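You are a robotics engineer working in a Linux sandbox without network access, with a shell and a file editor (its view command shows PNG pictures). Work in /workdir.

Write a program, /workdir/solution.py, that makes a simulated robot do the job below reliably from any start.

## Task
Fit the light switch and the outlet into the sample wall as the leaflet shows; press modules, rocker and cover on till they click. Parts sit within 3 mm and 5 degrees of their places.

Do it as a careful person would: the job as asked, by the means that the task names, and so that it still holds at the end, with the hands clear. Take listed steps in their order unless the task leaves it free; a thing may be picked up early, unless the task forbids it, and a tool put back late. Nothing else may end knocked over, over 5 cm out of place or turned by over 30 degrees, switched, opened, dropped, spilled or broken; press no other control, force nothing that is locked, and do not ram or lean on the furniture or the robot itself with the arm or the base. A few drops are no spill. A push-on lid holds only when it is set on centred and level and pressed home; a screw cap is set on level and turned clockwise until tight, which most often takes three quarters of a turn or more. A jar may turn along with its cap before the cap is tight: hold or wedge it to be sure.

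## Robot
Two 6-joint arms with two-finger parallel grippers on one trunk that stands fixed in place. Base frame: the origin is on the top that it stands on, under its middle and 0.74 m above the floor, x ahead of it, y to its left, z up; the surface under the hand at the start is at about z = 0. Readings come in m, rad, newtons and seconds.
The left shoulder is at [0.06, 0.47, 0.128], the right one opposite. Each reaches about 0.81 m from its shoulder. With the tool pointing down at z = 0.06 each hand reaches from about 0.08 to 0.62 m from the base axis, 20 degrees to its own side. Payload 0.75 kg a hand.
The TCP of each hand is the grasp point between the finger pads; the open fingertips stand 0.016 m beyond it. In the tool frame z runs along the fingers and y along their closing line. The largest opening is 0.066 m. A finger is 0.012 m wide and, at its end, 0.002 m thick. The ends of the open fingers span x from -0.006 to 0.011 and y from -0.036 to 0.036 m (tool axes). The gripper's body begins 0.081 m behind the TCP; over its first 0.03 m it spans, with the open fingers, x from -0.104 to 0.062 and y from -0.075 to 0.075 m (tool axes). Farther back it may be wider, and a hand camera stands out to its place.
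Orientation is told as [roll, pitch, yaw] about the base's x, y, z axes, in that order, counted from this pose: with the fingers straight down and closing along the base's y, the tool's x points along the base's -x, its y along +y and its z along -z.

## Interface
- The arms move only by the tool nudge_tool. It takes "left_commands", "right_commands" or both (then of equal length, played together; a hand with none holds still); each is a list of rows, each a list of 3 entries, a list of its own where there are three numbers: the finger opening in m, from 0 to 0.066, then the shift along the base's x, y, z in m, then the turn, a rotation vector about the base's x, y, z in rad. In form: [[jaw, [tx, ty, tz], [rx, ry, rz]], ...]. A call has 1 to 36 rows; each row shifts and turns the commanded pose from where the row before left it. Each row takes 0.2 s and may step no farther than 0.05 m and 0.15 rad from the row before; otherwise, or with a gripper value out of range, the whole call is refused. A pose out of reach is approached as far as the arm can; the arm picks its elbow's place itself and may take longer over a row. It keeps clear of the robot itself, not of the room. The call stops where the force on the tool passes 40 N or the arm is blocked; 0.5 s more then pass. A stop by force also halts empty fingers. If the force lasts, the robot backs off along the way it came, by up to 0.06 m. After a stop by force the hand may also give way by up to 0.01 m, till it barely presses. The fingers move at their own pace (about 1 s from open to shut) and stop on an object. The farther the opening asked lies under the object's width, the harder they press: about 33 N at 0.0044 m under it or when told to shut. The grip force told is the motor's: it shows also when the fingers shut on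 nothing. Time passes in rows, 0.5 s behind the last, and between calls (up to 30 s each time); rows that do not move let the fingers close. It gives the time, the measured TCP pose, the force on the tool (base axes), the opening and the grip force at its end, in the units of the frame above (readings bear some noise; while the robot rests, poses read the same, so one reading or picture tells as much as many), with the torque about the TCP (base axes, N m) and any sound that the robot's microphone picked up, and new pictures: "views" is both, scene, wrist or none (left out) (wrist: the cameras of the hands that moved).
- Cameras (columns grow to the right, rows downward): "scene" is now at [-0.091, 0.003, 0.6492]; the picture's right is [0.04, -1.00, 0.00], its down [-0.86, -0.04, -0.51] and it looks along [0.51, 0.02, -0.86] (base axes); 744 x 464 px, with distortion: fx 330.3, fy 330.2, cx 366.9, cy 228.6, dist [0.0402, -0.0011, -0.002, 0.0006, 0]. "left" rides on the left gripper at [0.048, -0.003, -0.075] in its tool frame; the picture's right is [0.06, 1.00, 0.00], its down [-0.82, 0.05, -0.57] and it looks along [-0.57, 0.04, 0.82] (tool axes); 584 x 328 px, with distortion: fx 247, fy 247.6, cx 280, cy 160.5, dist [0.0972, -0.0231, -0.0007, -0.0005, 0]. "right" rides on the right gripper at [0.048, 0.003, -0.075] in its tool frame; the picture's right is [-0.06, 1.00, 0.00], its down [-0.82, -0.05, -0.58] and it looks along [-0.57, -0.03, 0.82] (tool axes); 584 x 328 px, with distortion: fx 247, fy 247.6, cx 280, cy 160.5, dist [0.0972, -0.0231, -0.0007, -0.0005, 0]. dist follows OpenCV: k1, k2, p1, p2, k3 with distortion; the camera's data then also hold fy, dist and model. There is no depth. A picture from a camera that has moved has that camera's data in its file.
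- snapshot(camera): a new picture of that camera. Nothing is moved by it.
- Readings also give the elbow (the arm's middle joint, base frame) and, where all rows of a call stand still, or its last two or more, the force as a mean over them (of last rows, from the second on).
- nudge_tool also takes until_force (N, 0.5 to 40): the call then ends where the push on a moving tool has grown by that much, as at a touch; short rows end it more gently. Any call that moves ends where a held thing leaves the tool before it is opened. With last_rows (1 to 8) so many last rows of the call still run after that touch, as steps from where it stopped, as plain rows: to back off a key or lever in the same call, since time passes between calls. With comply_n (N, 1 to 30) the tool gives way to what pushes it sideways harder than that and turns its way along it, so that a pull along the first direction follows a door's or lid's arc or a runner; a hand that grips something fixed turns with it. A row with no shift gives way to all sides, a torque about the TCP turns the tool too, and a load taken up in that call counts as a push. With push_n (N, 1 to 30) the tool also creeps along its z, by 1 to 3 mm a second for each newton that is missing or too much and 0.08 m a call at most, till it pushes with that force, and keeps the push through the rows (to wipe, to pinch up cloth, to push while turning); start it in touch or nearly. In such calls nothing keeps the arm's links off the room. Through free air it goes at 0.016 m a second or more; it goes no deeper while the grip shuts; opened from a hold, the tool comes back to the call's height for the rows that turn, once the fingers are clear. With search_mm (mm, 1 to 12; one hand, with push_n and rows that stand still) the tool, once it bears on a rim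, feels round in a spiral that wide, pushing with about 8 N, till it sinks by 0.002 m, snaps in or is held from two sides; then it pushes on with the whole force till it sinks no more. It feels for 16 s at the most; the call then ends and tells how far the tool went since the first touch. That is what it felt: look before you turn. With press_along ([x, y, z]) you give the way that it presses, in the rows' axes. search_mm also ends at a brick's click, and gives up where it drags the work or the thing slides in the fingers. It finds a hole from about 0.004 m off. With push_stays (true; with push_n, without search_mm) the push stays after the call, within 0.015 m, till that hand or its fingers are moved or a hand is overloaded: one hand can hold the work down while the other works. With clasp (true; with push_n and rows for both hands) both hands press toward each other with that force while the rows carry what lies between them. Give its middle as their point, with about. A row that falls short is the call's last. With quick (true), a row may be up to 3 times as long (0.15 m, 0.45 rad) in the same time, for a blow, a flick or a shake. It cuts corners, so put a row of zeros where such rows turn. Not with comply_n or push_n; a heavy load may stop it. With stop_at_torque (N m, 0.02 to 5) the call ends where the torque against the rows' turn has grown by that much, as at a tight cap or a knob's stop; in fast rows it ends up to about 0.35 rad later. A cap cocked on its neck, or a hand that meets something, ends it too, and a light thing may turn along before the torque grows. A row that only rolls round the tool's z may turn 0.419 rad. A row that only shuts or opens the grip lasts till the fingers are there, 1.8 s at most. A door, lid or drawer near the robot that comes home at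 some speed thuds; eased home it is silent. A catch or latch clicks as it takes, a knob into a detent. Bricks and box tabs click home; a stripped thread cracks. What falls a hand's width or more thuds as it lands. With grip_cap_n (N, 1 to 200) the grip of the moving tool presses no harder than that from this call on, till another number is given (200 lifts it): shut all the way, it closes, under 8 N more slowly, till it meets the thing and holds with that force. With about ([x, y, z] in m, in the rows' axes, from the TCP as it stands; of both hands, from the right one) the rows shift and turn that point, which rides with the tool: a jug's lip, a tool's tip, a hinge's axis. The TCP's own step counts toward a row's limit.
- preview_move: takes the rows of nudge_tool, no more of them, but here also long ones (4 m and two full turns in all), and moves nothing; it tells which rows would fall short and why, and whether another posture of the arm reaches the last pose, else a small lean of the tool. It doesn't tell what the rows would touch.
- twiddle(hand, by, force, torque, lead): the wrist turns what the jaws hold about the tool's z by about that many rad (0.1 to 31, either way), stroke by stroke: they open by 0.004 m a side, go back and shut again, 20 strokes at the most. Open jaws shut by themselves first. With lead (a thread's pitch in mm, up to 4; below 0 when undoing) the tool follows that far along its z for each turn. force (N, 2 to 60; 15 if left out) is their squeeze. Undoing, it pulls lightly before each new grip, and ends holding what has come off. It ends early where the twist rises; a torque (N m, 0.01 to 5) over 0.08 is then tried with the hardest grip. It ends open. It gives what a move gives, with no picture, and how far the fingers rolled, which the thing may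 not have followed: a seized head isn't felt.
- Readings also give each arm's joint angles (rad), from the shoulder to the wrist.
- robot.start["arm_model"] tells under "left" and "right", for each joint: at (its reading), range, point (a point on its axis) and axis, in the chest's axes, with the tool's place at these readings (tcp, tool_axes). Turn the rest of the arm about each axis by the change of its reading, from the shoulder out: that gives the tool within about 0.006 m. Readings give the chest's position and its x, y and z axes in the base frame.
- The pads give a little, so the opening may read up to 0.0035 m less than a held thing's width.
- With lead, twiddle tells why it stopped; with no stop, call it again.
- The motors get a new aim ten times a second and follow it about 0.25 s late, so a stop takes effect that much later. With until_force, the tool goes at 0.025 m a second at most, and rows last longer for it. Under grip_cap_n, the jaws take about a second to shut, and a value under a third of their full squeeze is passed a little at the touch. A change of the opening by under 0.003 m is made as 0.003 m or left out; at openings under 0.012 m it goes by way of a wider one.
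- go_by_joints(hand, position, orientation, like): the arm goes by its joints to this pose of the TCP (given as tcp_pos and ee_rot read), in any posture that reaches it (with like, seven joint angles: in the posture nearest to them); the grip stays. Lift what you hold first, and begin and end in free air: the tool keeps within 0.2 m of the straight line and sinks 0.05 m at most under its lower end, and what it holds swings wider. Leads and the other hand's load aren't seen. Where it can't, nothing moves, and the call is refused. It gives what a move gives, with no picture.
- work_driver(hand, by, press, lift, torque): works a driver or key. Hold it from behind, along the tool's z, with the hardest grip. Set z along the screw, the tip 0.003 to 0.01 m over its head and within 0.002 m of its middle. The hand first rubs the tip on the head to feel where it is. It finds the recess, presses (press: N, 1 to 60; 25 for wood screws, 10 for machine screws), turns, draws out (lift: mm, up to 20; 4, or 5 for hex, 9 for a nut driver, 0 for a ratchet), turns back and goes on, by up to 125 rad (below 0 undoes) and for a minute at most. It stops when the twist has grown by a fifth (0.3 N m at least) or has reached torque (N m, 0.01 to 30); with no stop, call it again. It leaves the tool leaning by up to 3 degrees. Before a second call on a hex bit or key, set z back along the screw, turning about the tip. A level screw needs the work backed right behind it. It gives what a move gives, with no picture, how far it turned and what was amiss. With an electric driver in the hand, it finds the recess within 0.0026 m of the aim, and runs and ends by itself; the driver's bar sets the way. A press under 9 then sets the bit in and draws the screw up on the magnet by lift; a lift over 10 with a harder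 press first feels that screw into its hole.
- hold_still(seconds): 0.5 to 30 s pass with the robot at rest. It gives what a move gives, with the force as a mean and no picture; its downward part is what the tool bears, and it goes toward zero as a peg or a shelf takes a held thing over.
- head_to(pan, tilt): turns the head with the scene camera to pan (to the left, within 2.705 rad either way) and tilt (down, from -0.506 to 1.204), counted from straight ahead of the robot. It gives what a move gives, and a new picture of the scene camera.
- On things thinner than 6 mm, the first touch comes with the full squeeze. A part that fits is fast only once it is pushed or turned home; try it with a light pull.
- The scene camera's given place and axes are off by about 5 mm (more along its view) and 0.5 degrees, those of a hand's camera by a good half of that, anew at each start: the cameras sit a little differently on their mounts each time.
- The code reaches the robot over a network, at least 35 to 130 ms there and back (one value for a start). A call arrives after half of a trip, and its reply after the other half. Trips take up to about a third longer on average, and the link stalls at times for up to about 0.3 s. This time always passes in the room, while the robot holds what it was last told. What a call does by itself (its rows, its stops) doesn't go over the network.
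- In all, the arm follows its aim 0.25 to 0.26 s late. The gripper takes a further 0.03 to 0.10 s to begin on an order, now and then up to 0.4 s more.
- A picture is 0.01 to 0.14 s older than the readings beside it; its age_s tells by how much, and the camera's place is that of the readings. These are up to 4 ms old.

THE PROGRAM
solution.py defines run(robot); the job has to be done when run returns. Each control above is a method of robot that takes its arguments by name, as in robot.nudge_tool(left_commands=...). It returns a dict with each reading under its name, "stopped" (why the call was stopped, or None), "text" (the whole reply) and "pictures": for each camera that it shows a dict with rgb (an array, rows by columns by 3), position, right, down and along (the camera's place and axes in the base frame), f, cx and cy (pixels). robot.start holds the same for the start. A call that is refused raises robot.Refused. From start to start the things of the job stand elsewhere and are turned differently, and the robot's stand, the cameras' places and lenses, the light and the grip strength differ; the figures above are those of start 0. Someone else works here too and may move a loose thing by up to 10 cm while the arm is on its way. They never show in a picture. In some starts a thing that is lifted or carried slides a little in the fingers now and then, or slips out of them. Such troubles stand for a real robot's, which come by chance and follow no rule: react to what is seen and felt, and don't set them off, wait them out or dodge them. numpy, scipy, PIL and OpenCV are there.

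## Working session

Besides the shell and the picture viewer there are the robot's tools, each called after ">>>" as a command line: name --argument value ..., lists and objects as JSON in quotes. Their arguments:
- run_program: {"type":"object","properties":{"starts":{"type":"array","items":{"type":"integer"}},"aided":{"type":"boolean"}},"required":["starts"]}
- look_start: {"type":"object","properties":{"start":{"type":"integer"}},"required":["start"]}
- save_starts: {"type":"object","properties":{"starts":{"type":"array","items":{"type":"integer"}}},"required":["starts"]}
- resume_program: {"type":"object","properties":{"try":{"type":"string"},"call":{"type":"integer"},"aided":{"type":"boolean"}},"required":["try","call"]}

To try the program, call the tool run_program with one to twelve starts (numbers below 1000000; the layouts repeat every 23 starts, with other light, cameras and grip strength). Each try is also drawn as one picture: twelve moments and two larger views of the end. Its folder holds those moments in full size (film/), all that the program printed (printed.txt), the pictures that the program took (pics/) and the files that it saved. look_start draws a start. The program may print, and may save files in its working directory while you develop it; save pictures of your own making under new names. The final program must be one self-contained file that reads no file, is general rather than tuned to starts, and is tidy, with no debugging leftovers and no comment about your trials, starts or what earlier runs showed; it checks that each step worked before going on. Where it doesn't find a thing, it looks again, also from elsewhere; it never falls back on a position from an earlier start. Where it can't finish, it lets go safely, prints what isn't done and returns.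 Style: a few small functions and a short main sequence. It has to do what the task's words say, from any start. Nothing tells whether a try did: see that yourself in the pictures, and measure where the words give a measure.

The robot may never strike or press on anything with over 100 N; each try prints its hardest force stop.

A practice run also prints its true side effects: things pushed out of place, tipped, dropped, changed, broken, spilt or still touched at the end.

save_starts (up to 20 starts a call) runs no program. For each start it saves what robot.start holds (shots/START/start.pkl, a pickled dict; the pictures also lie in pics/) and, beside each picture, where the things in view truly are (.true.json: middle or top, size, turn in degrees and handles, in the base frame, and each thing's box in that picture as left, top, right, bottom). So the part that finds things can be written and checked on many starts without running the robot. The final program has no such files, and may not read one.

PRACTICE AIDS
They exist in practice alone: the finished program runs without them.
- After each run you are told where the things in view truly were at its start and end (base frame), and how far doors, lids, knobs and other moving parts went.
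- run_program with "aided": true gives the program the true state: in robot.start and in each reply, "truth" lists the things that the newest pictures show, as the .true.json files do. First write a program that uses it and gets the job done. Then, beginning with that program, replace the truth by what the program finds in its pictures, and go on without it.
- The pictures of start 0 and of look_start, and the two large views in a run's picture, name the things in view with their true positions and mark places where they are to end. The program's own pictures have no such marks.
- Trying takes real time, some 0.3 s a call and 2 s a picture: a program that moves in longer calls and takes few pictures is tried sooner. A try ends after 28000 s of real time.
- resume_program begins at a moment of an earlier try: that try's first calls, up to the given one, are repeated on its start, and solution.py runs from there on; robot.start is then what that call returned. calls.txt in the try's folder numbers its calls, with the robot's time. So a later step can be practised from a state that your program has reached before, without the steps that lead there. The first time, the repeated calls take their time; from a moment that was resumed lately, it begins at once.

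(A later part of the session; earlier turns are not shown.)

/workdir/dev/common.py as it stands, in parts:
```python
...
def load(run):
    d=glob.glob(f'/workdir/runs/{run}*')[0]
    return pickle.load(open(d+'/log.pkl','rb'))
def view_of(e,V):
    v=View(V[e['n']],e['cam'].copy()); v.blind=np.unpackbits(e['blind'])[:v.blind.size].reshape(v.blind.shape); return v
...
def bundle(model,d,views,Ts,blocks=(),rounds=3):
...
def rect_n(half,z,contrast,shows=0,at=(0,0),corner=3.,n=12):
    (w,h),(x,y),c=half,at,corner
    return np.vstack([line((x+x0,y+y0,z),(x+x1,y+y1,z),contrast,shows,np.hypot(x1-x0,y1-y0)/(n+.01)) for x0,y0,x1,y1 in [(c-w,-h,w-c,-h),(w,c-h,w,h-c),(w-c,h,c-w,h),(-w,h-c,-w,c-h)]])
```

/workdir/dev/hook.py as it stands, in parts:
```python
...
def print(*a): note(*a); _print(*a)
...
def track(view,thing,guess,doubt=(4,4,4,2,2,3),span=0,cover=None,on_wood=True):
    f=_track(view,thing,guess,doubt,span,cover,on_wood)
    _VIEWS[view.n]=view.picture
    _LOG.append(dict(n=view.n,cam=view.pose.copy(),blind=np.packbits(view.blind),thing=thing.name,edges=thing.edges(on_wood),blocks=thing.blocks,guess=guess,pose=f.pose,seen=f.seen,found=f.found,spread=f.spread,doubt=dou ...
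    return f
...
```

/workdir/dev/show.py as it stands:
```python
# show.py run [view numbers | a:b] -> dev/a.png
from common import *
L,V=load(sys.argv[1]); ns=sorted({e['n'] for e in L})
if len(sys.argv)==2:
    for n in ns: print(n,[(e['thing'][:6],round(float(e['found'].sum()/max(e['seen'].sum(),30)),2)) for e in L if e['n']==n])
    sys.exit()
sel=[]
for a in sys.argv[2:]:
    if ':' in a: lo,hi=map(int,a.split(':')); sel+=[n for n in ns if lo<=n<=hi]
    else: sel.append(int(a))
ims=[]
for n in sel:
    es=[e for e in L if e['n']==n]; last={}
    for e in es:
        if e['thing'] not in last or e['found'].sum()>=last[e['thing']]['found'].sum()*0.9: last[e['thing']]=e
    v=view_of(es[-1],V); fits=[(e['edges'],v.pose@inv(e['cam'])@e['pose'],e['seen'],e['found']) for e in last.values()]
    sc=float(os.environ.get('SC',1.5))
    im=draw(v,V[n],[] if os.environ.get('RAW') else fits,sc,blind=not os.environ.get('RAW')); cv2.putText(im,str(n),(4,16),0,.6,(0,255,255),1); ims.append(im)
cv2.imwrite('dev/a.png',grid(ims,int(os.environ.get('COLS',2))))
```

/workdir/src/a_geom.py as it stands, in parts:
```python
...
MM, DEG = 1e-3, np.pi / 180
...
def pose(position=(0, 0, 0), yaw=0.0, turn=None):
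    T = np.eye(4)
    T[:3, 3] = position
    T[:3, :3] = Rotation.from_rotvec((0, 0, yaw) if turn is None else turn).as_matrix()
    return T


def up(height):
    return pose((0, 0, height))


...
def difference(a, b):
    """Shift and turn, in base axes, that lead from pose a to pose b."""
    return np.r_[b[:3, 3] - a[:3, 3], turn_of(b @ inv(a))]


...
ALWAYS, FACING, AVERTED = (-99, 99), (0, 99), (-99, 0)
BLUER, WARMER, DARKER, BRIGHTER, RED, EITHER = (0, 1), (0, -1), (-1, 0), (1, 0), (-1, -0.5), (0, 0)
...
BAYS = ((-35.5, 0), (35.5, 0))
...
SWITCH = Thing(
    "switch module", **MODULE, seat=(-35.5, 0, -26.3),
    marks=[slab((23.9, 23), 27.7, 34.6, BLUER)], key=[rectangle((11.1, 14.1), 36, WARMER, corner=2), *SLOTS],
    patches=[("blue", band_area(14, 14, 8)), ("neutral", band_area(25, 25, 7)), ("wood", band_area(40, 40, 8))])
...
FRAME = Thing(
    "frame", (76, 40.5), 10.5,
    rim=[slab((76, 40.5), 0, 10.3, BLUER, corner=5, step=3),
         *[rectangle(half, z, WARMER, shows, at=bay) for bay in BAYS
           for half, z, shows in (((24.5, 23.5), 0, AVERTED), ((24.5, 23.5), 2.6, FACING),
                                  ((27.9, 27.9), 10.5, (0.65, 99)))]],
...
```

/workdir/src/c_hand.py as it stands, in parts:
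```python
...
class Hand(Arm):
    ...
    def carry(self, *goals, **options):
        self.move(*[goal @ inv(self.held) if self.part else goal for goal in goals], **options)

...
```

>>> run_program --starts '[8,0,1]'

```text
start 8: the program ran to its end; ended at 316 s after 229 calls; force stops 0; side effects: none; picture: runs/013_start8/film.png
truly, at the start (base frame, m): double frame middle [0.216, 0.288, 0.005], turned 93.0 degrees; switch module middle [0.434, 0.293, 0.018], turned 51.0 degrees; outlet module middle [0.335, -0.198, 0.018], turned -173.0 degrees; switch rocker middle [0.099, -0.134, 0.005], turned 28.0 degrees; outlet cover middle [0.204, -0.326, 0.01], turned -110.0 degrees; switch and outlet leaflet middle [0.553, -0.02, 0.133], turned -82.0 degrees
truly, at the end (base frame, m): double frame middle [0.3, 0.05, 0.059], turned 90.0 degrees; outlet module middle [0.3, 0.014, 0.044], turned -90.0 degrees; switch rocker middle [0.3, 0.086, 0.062], turned 90.0 degrees; outlet cover middle [0.3, 0.015, 0.057], turned -90.0 degrees; new cartridge middle [0.25, -0.54, 0.032], turned -90.0 degrees

start 0: the program ran to its end; ended at 168 s after 98 calls; force stops 0; side effects: sw frame is still touched; picture: runs/013_start0/film.png
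truly, at the start (base frame, m): double frame middle [0.261, 0.357, 0.005], turned 56.0 degrees; switch module middle [0.146, -0.022, 0.018], turned 29.0 degrees; outlet module middle [0.285, -0.143, 0.018], turned -24.0 degrees; switch rocker middle [0.232, -0.34, 0.005], turned 104.0 degrees; outlet cover middle [0.117, -0.182, 0.01], turned 71.0 degrees; switch and outlet leaflet middle [0.566, 0.011, 0.133], turned -86.0 degrees; new cartridge middle [0.25, -0.54, 0.032], turned -90.0 degrees
truly, at the end (base frame, m): double frame middle [0.301, 0.05, 0.067], turned 90.0 degrees; switch module middle [0.3, 0.086, 0.044], turned 90.0 degrees; outlet module middle [0.3, 0.015, 0.044], turned 90.0 degrees; switch rocker middle [0.232, -0.34, 0.005], turned 104.0 degrees; outlet cover middle [0.117, -0.182, 0.01], turned 71.0 degrees; switch and outlet leaflet middle [0.566, 0.011, 0.133], turned -86.0 degrees; new cartridge middle [0.25, -0.54, 0.032], turned -90.0 degrees
TROUBLE the outlet module is not where it was seen
TROUBLE not in

start 1: the program ran to its end; ended at 48 s after 19 calls; force stops 0; side effects: sw switch is still touched; picture: runs/013_start1/film.png
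truly, at the start (base frame, m): double frame middle [0.043, 0.188, 0.005], turned -143.0 degrees; switch module middle [0.338, 0.203, 0.018], turned -140.0 degrees; outlet module middle [0.3, -0.301, 0.018], turned 10.0 degrees; switch rocker middle [0.192, -0.261, 0.005], turned 109.0 degrees; outlet cover middle [0.407, -0.367, 0.01], turned -48.0 degrees; switch and outlet leaflet middle [0.565, -0.036, 0.133], turned -91.0 degrees
truly, at the end (base frame, m): double frame middle [0.043, 0.188, 0.005], turned -143.0 degrees; switch module middle [0.301, -0.014, 0.092], turned 90.0 degrees; outlet module middle [0.3, -0.301, 0.018], turned 10.0 degrees; switch rocker middle [0.192, -0.261, 0.005], turned 109.0 degrees; outlet cover middle [0.407, -0.367, 0.01], turned -48.0 degrees; switch and outlet leaflet middle [0.565, -0.036, 0.133], turned -91.0 degrees; new cartridge middle [0.25, -0.64, 0.032], turned -90.0 degrees
TROUBLE the switch module is not seen in the fingers
```

```bash
cd /workdir && sed -n '/fetch rocker/,$p' runs/013_start8/notes.txt; echo ======; sed -n '/fetch frame/,$p' runs/013_start0/notes.txt; echo =====; cat runs/013_start1/notes.txt; python3 dev/show.py 013_start1 9 10
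```

```text
[26] fetch rocker right True 0.391 0.64 126.6
[27]   see rocker 1.0 [-4.16  2.81  0.14  0.26  0.79 -1.27]
[27]   key [1. 0.]
[28]   see rocker 0.98 [-0.2  -0.77 -0.61  0.55  0.68  0.34]
[28]     settle 1 [ 0.25  0.39  1.4   0.27 -0.09  0.26]
[29]   see rocker 0.97 [-0.06 -0.1  -0.01  0.08  0.14  0.11]
[29]     settle 7 [-0.93 -0.12 -0.8   0.27  0.19  0.14]
[29]   width 0.0538 0.055
[30]   held 0.96 [-0.12  0.01 -0.11  0.03  0.21  0.01] [-0.82  0.01 -7.42]
[31]   see rocker 1.0 [ 3.94  1.6   1.7   0.25 -0.05 -0.48]
[31]   key [1. 0.]
[32]   see rocker 0.91 [-1.46 -2.47 -0.29 -0.   -1.73  0.06]
[32]     settle 1 [-0.68 -0.5   2.14 -0.21  0.22  0.1 ]
[33]   see rocker 0.86 [ 0.21 -0.08 -0.52 -0.12 -0.47  0.02]
[33]     settle 5 [ 0.41  0.9  -0.47  0.25  0.04 -0.04]
[33]   width 0.0538 0.055
[34]   held 0.95 [-0.04  0.24  1.26  0.91  0.01  0.38] [ 0.68  0.24 -7.5 ]
[35]   held 0.91 [ 0.06  0.07 -0.21  0.48  0.36  0.08] [ 0.74  0.3  -7.72]
[35]   wall 0.89 171 [-0.2  -0.4   0.01 -0.27 -0.04 -0.01] [0.13 0.05 0.09 0.12 0.14 0.07]
[35]     settle 8 [ 0.99  0.17 -1.96  0.29  0.22 -0.07]
[36]   wall 0.89 145 [ 0.1  -0.52 -0.06  0.09 -0.04  0.23] [0.14 0.09 0.09 0.14 0.13 0.15]
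[36]     lower [ -0.99   0.7  -13.13   0.79   0.7   -0.11] [2.1, -3.7, 1.9]
[36]     lower [  1.22   0.63 -11.17   0.9    0.18   0.11] [2.4, -2.7, 2.2]
[36]     lower [ -0.66   0.07 -10.13   0.78   0.63   0.29] [1.1, -1.4, 3.3]
[36]     lower [-0.02  0.49 -9.54  0.79  0.52  0.  ] [0.0, 0.0, 1.9]
[36]     lower [ 0.01 -0.29 -6.63  0.8   0.7  -0.28] [2.1, -1.2, 2.5]
[36]     lower [ 0.09 -0.65 -3.33  0.91  0.76 -0.16] [1.2, -2.3, 3.6]
[36]     lower [ 0.19 -0.04 -1.62  1.19  0.98 -0.1 ] [2.0, -4.3, 7.0]
[36]     lower [ 0.15 -0.02 -1.51  1.25  1.1  -0.09] [3.4, -4.9, 11.7]
[36]     lower [ 0.12  0.07 -1.61  1.48  1.15 -0.09] [2.8, -2.9, 13.7]
[37]   wall 0.94 206 [-0.06  0.72  0.15  0.01  0.12 -0.21] [0.09 0.07 0.11 0.14 0.14 0.09]
[37]   check rocker 0.9 [ 0.32 -0.37  0.41  0.79 -2.68  0.39] [0.14 0.12 0.32 0.57 0.95 0.32]
[37]     settle 2 [ 0.1  -0.42 -0.65  0.18  0.05 -0.11]
[37]     lower [ 0.1  -0.62 -9.45  0.18  0.05 -0.11] [-0.9, -1.7, 2.9]
[37]     lower [-0.1  -0.32 -5.65  0.18  0.05 -0.11] [-0.2, -1.8, 4.6]
[37]     lower [ 0.25 -0.17 -1.37  0.05 -0.13  0.11] [-1.0, 0.1, 3.4]
[37]     lower [ 0.18  0.28 -0.88  0.23 -0.24  0.11] [0.9, -0.9, 8.4]
[37]     lower [ 0.05  0.24 -0.87  0.46 -0.13  0.11] [1.8, -4.4, 12.3]
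[37]     press 15 12.6 [0.0, 0.8, 13.2] [300.64  96.69  68.76] [-0.58  0.01 -0.  ] False
[37]     press 15 14.3 [-3.0, 4.7, 13.7] [300.56  96.77  68.65] [-0.64 -0.05 -0.  ] False
[37]   !! left snap None 248.7
[37]     press 20 20.8 [1.7, -4.5, 21.1] [300.06  96.89  67.75] [-0.58 -0.05  0.  ] True
[38]   wall 0.95 205 [ 0.14 -0.58  0.09  0.16  0.2   0.28] [0.08 0.07 0.09 0.15 0.11 0.11]
[38]   check rocker 0.9 [ 1.28  0.16 -2.19  1.02 -4.81  0.65] [0.19 0.1  0.31 0.55 1.15 0.34]
[38] FITTED rocker True
[38] fetch cover right False 0.281 0.581 193.1
[39]   see cover 0.99 [ 2.41 -5.71  0.37 -0.75 -1.07 -0.71]
[39]   key [1. 0.]
[40]   see cover 0.98 [-1.04  2.83 -0.09 -0.24 -0.27  0.4 ]
[40]     settle 3 [ 0.65 -0.26  1.82  0.08 -0.17  0.2 ]
[41]   see cover 0.9 [-0.14  0.77 -0.17  0.42 -0.02  0.21]
[41]     settle 1 [-0.14  0.86 -0.56  0.68  0.22 -0.16]
[41]   width 0.0544 0.055
[42]   held 0.9 [-0.15 -0.06  0.2  -0.09 -0.45 -0.31] [  1.34  -0.06 -15.16]
[43]   held 0.94 [-0.07 -0.02  0.04 -0.07  0.24  0.02] [  1.28  -0.07 -15.12]
[43]   wall 0.8 310 [ 0.32  0.07 -0.48  0.1   0.06  0.03] [0.06 0.07 0.09 0.11 0.06 0.05]
[43]     settle 3 [ 0.24 -0.03 -0.5   0.11  0.   -0.14]
[44]   wall 0.78 345 [-0.31 -0.14  0.23  0.03  0.18  0.11] [0.06 0.06 0.1  0.11 0.06 0.05]
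[44]     settle 8 [ 0.11 -0.26  0.92 -0.02 -0.1   0.15]
[45]   wall 0.8 322 [ 0.12 -0.15 -0.15 -0.13 -0.08  0.  ] [0.06 0.06 0.1  0.11 0.06 0.05]
[45]     lower [  0.21   1.41 -17.57   0.19  -0.18   0.14] [1.7, 3.7, 2.6]
[45]     lower [ -0.1    1.7  -13.57   0.18  -0.18  -0.09] [2.3, 4.5, 3.1]
[45]     lower [  0.72   0.51 -12.35   0.01  -0.41  -0.08] [-0.1, 0.4, 2.2]
[45]     lower [ 0.16 -0.18 -9.45 -0.16 -0.3   0.04] [0.8, 1.8, 2.5]
[45]     lower [ 0.06 -0.38 -7.85 -0.16 -0.3   0.04] [0.9, 0.8, 3.0]
[45]     lower [ 0.16  0.65 -4.15 -0.1  -0.3   0.04] [0.6, 2.7, 3.2]
[45]     lower [ 0.14  0.46 -2.44 -0.27 -0.07  0.04] [3.5, 9.3, 9.8]
[45]     lower [ 0.04  0.34 -2.43 -0.51  0.1  -0.01] [3.5, 7.7, 11.4]
[45]     lower [ 0.07  0.25 -2.43 -0.68  0.21 -0.06] [1.4, 6.2, 12.7]
[46]   wall 0.8 386 [ 0.01  0.1   0.21 -0.07 -0.24 -0.27] [0.07 0.05 0.09 0.1  0.06 0.04]
[46]   check cover 0.85 [ 0.3  -0.3   0.33 -0.19 -0.07  0.02] [0.13 0.08 0.24 0.52 0.44 0.24]
[46]     settle 2 [-0.27 -0.15 -0.79 -0.35  0.11  0.09]
[46]     lower [ 0.56  0.66 -6.62  0.05  0.    0.01] [-2.5, -4.7, 0.6]
[46]     lower [ 0.23  0.89 -4.63  0.16  0.12  0.01] [1.5, 1.6, 2.6]
[46]     lower [ 0.12  0.86 -0.62  0.04  0.11 -0.1 ] [1.8, 3.2, 4.9]
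[46]     lower [ 0.08  0.69 -0.4  -0.24  0.28  0.02] [4.5, 7.7, 9.9]
[46]     lower [ 0.16  0.64 -0.39 -0.41  0.34  0.03] [2.5, 4.5, 10.8]
[46]     press 15 11.5 [-4.1, -9.1, 12.1] [300.43  25.17  67.68] [-0.29 -0.52  0.  ] False
[46]   !! right snap None 308.1
[46]     press 15 18.3 [1.3, 2.1, 18.2] [299.99  24.74  66.99] [-0.12 -0.41 -0.  ] True
[47]   wall 0.81 378 [ 0.02  0.06 -0.    0.08  0.19  0.15] [0.09 0.05 0.1  0.11 0.06 0.05]
[47]   check cover 0.89 [ 0.33  0.09 -1.35 -1.02 -0.56 -0.66] [0.23 0.09 0.29 0.59 0.71 0.28]
[47] FITTED cover True
[47] real 232 cpu 12
======
[22] fetch frame left False 0.291 0.517 73.6
[23]   see frame 0.95 [ 0.83  9.09 -1.13  0.52  0.63  1.17]
[24]   see frame 0.87 [-0.66 -1.52  0.52 -0.3  -0.06 -0.46]
[24]     settle 2 [ 0.61 -0.71  0.34 -0.01 -0.25 -0.02]
[25]   see frame 0.79 [ 0.13 -0.27 -0.33 -0.08  0.1  -0.19]
[25]     settle 1 [ 0.95 -0.35  0.11  0.04 -0.16  0.02]
[25]   width 0.0138 0.015
[26]   held 0.83 [-0.13  0.02  0.25 -0.03  0.03 -0.01] [ 0.4   0.02 -3.72]
[27]   held 0.89 [-0.06  0.01  0.06  0.06  0.2   0.03] [ 0.33  0.03 -3.66]
[27]   wall 0.85 130 [-0.7  -0.37  0.84 -0.1   0.19  0.27] [0.09 0.22 0.09 0.43 0.15 0.25]
[27]     settle 6 [ 0.06 -0.27  2.13  0.07 -0.55  0.14]
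[28]   wall 0.65 83 [-0.13  0.58 -0.54 -0.23  0.12 -0.05] [0.41 0.32 0.75 0.44 0.2  0.46]
[28]     lower [ -0.34   1.11 -10.01   0.01  -0.43   0.09] [3.3, -7.9, -0.2]
[28]     lower [-0.48  0.52 -8.5   0.01 -0.32 -0.14] [4.4, -8.2, 0.6]
[28]     lower [-0.68  0.39 -8.5  -0.1  -0.32 -0.14] [2.0, -5.8, 1.1]
[28]     lower [-0.72  0.41 -8.49  0.01 -0.2   0.14] [4.6, -9.4, 5.8]
[28] TROUBLE not in
[28] real 120 cpu 11
=====
[3] survey [302.39 -43.09  52.5 ] [('switch', 0.96, array([337.5, 207.5])), ('outlet', 1.0, array([ 300., -290.])), ('frame', 0.98, array([ 45. , 192.5])), ('rocker', 1.0, array([ 195. , -252.5])), ('cover', 0.98, array([ 410. , -357.5]))]
[4]   wall 0.87 439 [-4.5  -8.63  4.45 -1.88  2.2   1.67] [0.13 0.09 0.14 0.15 0.07 0.05]
[5]   wall 0.92 415 [  1.35 -18.7   -6.14  -3.26  -0.37   0.79] [0.1  0.06 0.11 0.12 0.06 0.04]
[5] fetch switch module left False 0.429 0.57 19.2
[6]   see switch module 0.98 [ 1.71 -0.91  0.84 -0.61 -0.47 -1.34]
[6]   key [0.97 0.  ]
[7]   see switch module 0.94 [ 1.33  0.39  0.3   0.21 -0.35  0.28]
[7]     settle 4 [ 0.03  0.44  1.19  0.11 -0.1   0.15]
[8]   see switch module 0.95 [-0.16  0.61 -0.57  0.3   0.02  0.29]
[8]     settle 1 [ 0.83 -0.69 -0.48  0.08 -0.29  0.28]
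[8]   width 0.0451 0.046
[9]   held 0.92 [ 0.71  0.09  0.71 -0.07  0.16  0.6 ] [  0.26   0.09 -28.15]
[10]   held 0.33 [-2.71 -4.04 -1.16 -0.76  1.84 -3.63] [ -2.45  -3.96 -29.31]
[10] TROUBLE the switch module is not seen in the fingers
[10] real 29 cpu 5
```

View /workdir/dev/a.png

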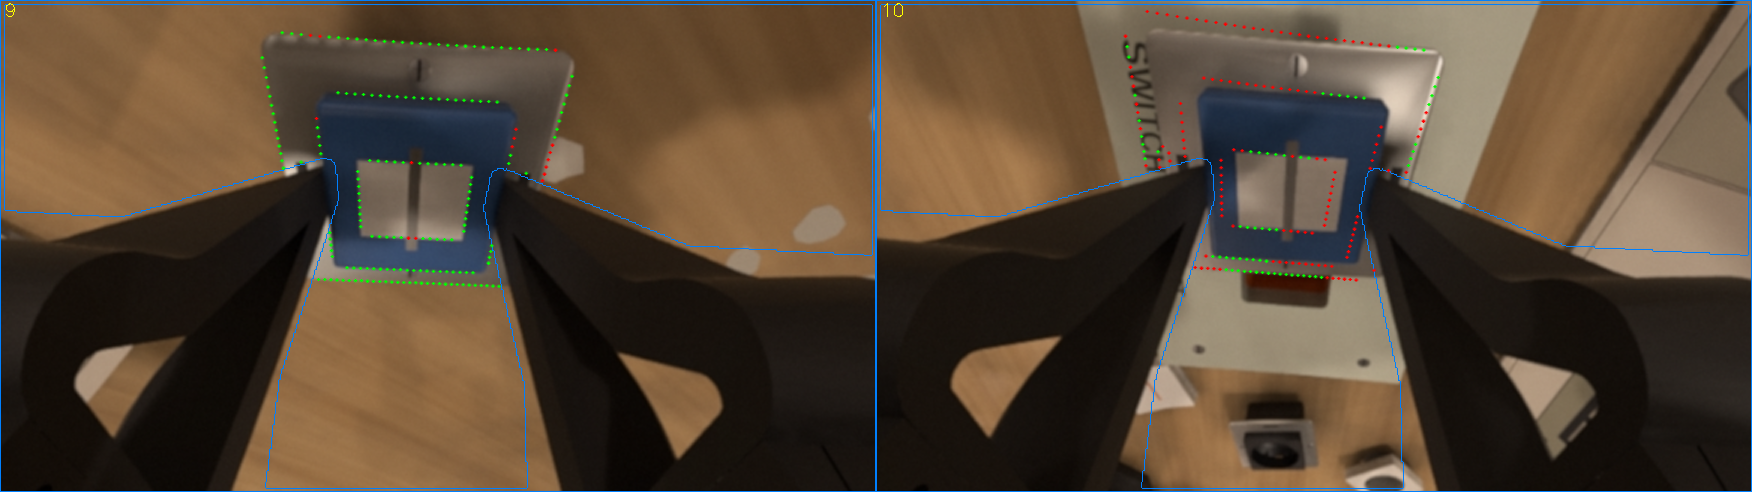

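```bash
cd /workdir
python3 dev/show.py 013_start0 25 26 27 28
```

```text
(no output)
```

View /workdir/dev/a.png

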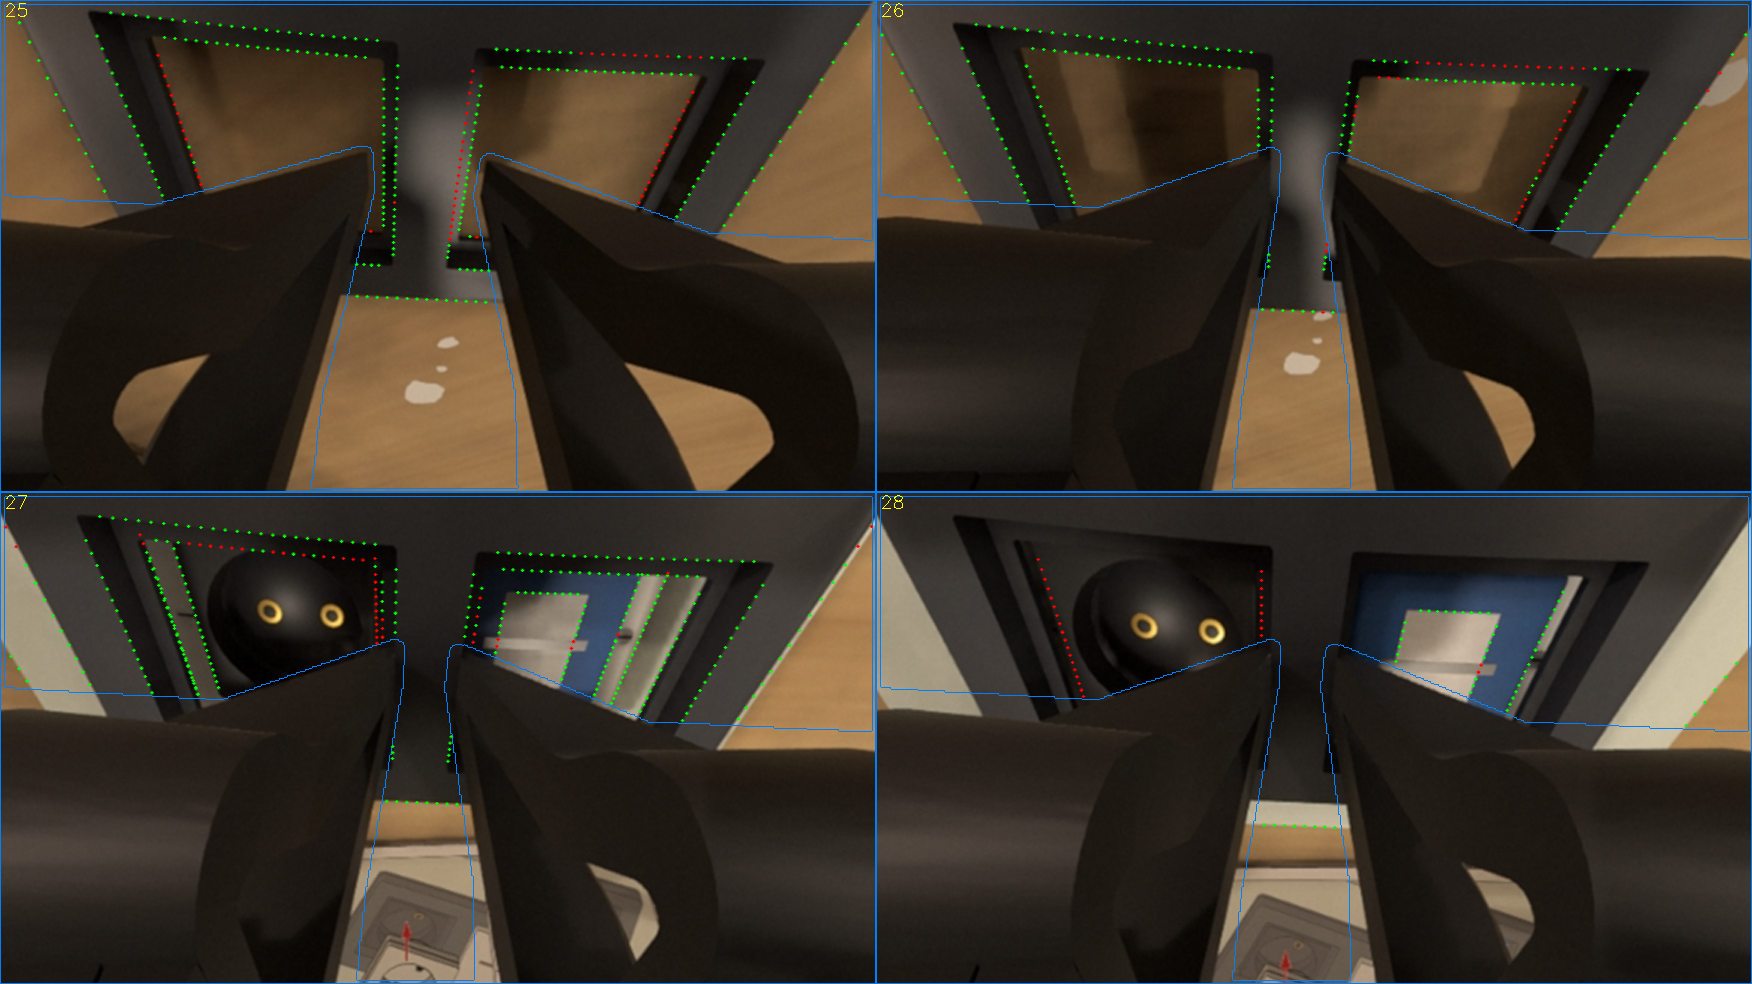

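```bash
cd /workdir && cat > dev/t2.py <<'E'
from common import *
L,V=load('013_start1')
e9=[e for e in L if e['n']==9][-1]; e=[e for e in L if e['n']==10][-1]; v=view_of(e,V)
best=None
for ax in (0,1):
  for lean in (0,5,-5,10,-10):
    t=np.zeros(3); t[ax]=lean*DEG
    g=e['guess']@up(.028)@pose(turn=t)@up(-.028)
    f=track(v,SWITCH,g,(4,4,4,5,5,3),6,on_wood=False)
    d=inv(e['guess']@up(.028))@f.pose@up(.028)
    print(ax,lean,round(f.share,2),difference(np.eye(4),d)*U)
print(e['guess'])
E
cd dev && python3 t2.py; cat calf.py
```

```text
0 0 0.91 [ 0.33 -0.18 -5.26 -1.05 -0.66 -0.88]
0 5 0.91 [ 0.33 -0.17 -5.27 -0.96 -0.64 -0.86]
0 -5 0.91 [ 0.34 -0.17 -5.3  -1.1  -0.71 -0.88]
0 10 0.91 [ 0.34 -0.17 -5.3  -1.05 -0.7  -0.87]
0 -10 0.36 [-0.6  -0.74  0.41 -9.59  1.35 -2.23]
1 0 0.91 [ 0.33 -0.18 -5.26 -1.05 -0.66 -0.88]
1 5 0.91 [ 0.34 -0.17 -5.31 -1.1  -0.73 -0.89]
1 -5 0.91 [ 0.33 -0.18 -5.28 -1.05 -0.69 -0.88]
1 10 0.91 [ 0.34 -0.17 -5.31 -1.05 -0.72 -0.88]
1 -10 0.49 [-0.11 -0.57 -1.47 -0.65 -8.72 -0.9 ]
[[ 0.01  1.    0.05  0.3 ]
 [-1.    0.01 -0.02 -0.01]
 [-0.02 -0.05  1.    0.08]
 [ 0.    0.    0.    1.  ]]
import sys,pickle; sys.path.insert(0,'dev')
from vis1 import *
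import vis1
from scipy.optimize import least_squares
np.set_printoptions(linewidth=200,suppress=True,precision=2)
R0=np.diag([-1.,1,-1])
def project(pic,C,E):
    uv=pic.pixel(apply(C,E[:,:3])); t=pic.pixel(apply(C,E[:,:3]+1e-4*E[:,3:6]))-uv
    t/=np.linalg.norm(t,axis=1,keepdims=True)+1e-12; return uv,t,np.c_[-t[:,1],t[:,0]]
vis1.project=project
def seg(a,b,n):
    a,b=np.array(a)*MM,np.array(b)*MM; t=(b-a)/np.linalg.norm(b-a)
    return np.c_[a+np.outer((np.arange(n)+.5)/n,b-a),np.tile([*t,0,-1,0],(n,1))]
# hand frame: origin between the fingertips, z up, x away from the camera
def fingers(d,jaw):
    out=[]
    for s in (1,-1):
        j=jaw*500+d['j']; y=s*j; z=d['z']
        L=[((d['x1']+1.5,y,z),(d['x2']-1.5,y,z),14),((d['x2']+d['s2']*2,s*(j+d['iy']*2),z+2),(d['x2']+d['s2']*30,s*(j+d['iy']*30),z+30),14),
           ((d['x1']+d['s1']*22,s*(j+d['t']+d['sy']*22),z+22),(d['x1']+d['s1']*2,s*(j+d['t']+d['sy']*2),z+2),14)]
        out+=[seg(a,b,n) if s==1 else seg(b,a,n) for a,b,n in L]
    return np.vstack(out)
data=[]
def add(r,h):
    p=Pic(r['pictures'][h]); T=pose(r[h+'_tcp_pos'],Rot.from_euler('xyz',r[h+'_ee_rot']).as_matrix())@pose((0,0,-0.016))
    data.append((p,inv(p.T)@T,r[h+'_grip_width'],h))
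for i in range(40):
    r=pickle.load(open(f'shots/{i}/start.pkl','rb')); add(r,'left'); add(r,'right')
log=pickle.load(open('runs/005_start6/log.pkl','rb'))
for i in (11,12,13,14,15): add(log[i]['r'],'left')
p,c0,j,h=data[80]; E=inv(c0)
for uv in [(194.5,91.5),(198.5,116),(140,240),(100,106)]:
    r=E[:3,:3]@p.ray([uv])[0]; print(uv,(E[:3,3]+r*(-0.033-E[1,3])/r[1])*1e3)
for uv in [(370,103),(363,126)]:
    r=E[:3,:3]@p.ray([uv])[0]; print(uv,(E[:3,3]+r*(0.033-E[1,3])/r[1])*1e3)
d=dict(x2=.45,s2=0.37,x1=-9.5,s1=-0.2,t=1.6,sy=0.41,j=0,iy=0.105,z=0.5); keys=list(d)
def draw2():
    ims=[]
    for k in (0,1,2,3,80,83):
        p=data[k][0]; ims.append(draw(p,Cs[k],fingers(d,data[k][2]),out[k][1],2)[120:460,200:960])
    cv2.imwrite('dev/a.png',np.vstack([np.hstack(ims[i:i+2]) for i in (0,2,4)]))
import functools
@functools.lru_cache(100)
def F(b,j): return fingers(dict(zip(keys,np.frombuffer(b))),j)
Cs=[c for _,c,_,_ in data]
for it in range(3):
    out=[fit(p,c0,fingers(d,j),(),None,(16,10,6,3,2) if it<4 else (14,8,5,3,2),(3,3,3,.4,.4,.4)) for (p,c0,j,h) in data]; Cs=[o[0] for o in out]
    sel=[k for k in range(len(data)) if k<40 or k>=80]
    def res(x):
        dd=dict(zip(keys,x)); r=[]
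        for m,k in enumerate(sel):
            p,c0,j,h=data[k]; i=out[k][1]; m=min(m,40); y=x[9+6*m:][:6]
            r.append(((p.pixel(apply(c0@twist(y*1e-3),F(x[:9].tobytes(),j)[i['idx'],:3]))-i['q'])*i['n']).sum(1)*(np.abs(i['r'])<(2,1,1)[it])); r.append(y/[3,3,3,5,5,5]*.3)
        return np.concatenate(r)
    s=least_squares(res,np.r_[list(d.values()),np.zeros(246)],loss='linear',max_nfev=12,x_scale='jac',tr_solver='exact'); d=dict(zip(keys,s.x))
    print({k:round(float(v),3) for k,v in d.items()},np.median(np.abs(s.fun)),np.mean([o[1]['frac'] for o in out]))
D=np.array([np.r_[(inv(c0)@C)[:3,3]*1e3,np.degrees(Rot.from_matrix((inv(c0)@C)[:3,:3]).as_rotvec()),o[1]['frac']] for (p,c0,j,h),C,o in zip(data,Cs,out)])
print(D[0:80:2].mean(0),D[0:80:2].std(0));print(D[1:80:2].mean(0),D[1:80:2].std(0));print(D[80:]); print(np.sort(D[:,6])[:10],np.abs(D).max(0))
draw2()
```

```bash
cd /workdir && cat > dev/t3.py <<'E'
from common import *
views=[];Ts=[]
for run in ('012_start8','013_start8','013_start0'):
    L,V=load(run); last={}
    for e in L:
        if e['thing']=='frame' and e['on_wood']: last[e['n']]=e
    for e in last.values(): views.append(view_of(e,V)); Ts.append(e['pose'])
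print(len(views))
def model(d):
    E=[rect_n((76+d['ox'],40.5+d['oy']),0,BLUER,FACING,corner=5,n=24),rect_n((76,40.5),d['top'],BLUER,AVERTED,corner=5,n=24)]
    for bay in BAYS:
        E+=[rect_n((d['bx'],d['by']),0,WARMER,AVERTED,bay,n=16),rect_n((d['tx'],d['ty']),d['lz'],WARMER,FACING,bay,n=16),rect_n((d['w'],d['w']),10.5,WARMER,(0.65,99),bay,n=16),rect_n((d['w'],d['w']),10.5,DARKER,(-99,.2),bay,n=16)]
    return np.vstack(E)
d=dict(ox=0,oy=0,top=10.3,bx=24.5,by=23.5,tx=24.5,ty=23.5,lz=2.6,w=27.9)
d,Ts,fits=bundle(model,d,views,Ts,FRAME.blocks)
E
cd dev && python3 t3.py; cd ..; SC=3 RAW=1 COLS=1 python3 dev/show.py 013_start0 23
```

```text
12
{'ox': 0.22, 'oy': -0.29, 'top': 10.1, 'bx': 24.51, 'by': 23.52, 'tx': 24.44, 'ty': 23.39, 'lz': 2.08, 'w': 27.91} 0.08400577294335544 [np.float64(0.95), np.float64(0.93), np.float64(0.83), np.float64(0.9), np.float64(0.94), np.float64(0.95), np.float64(0.83), np.float64(0.93), np.float64(0.96), np.float64(0.88), np.float64(0.78), np.float64(0.84)]
```

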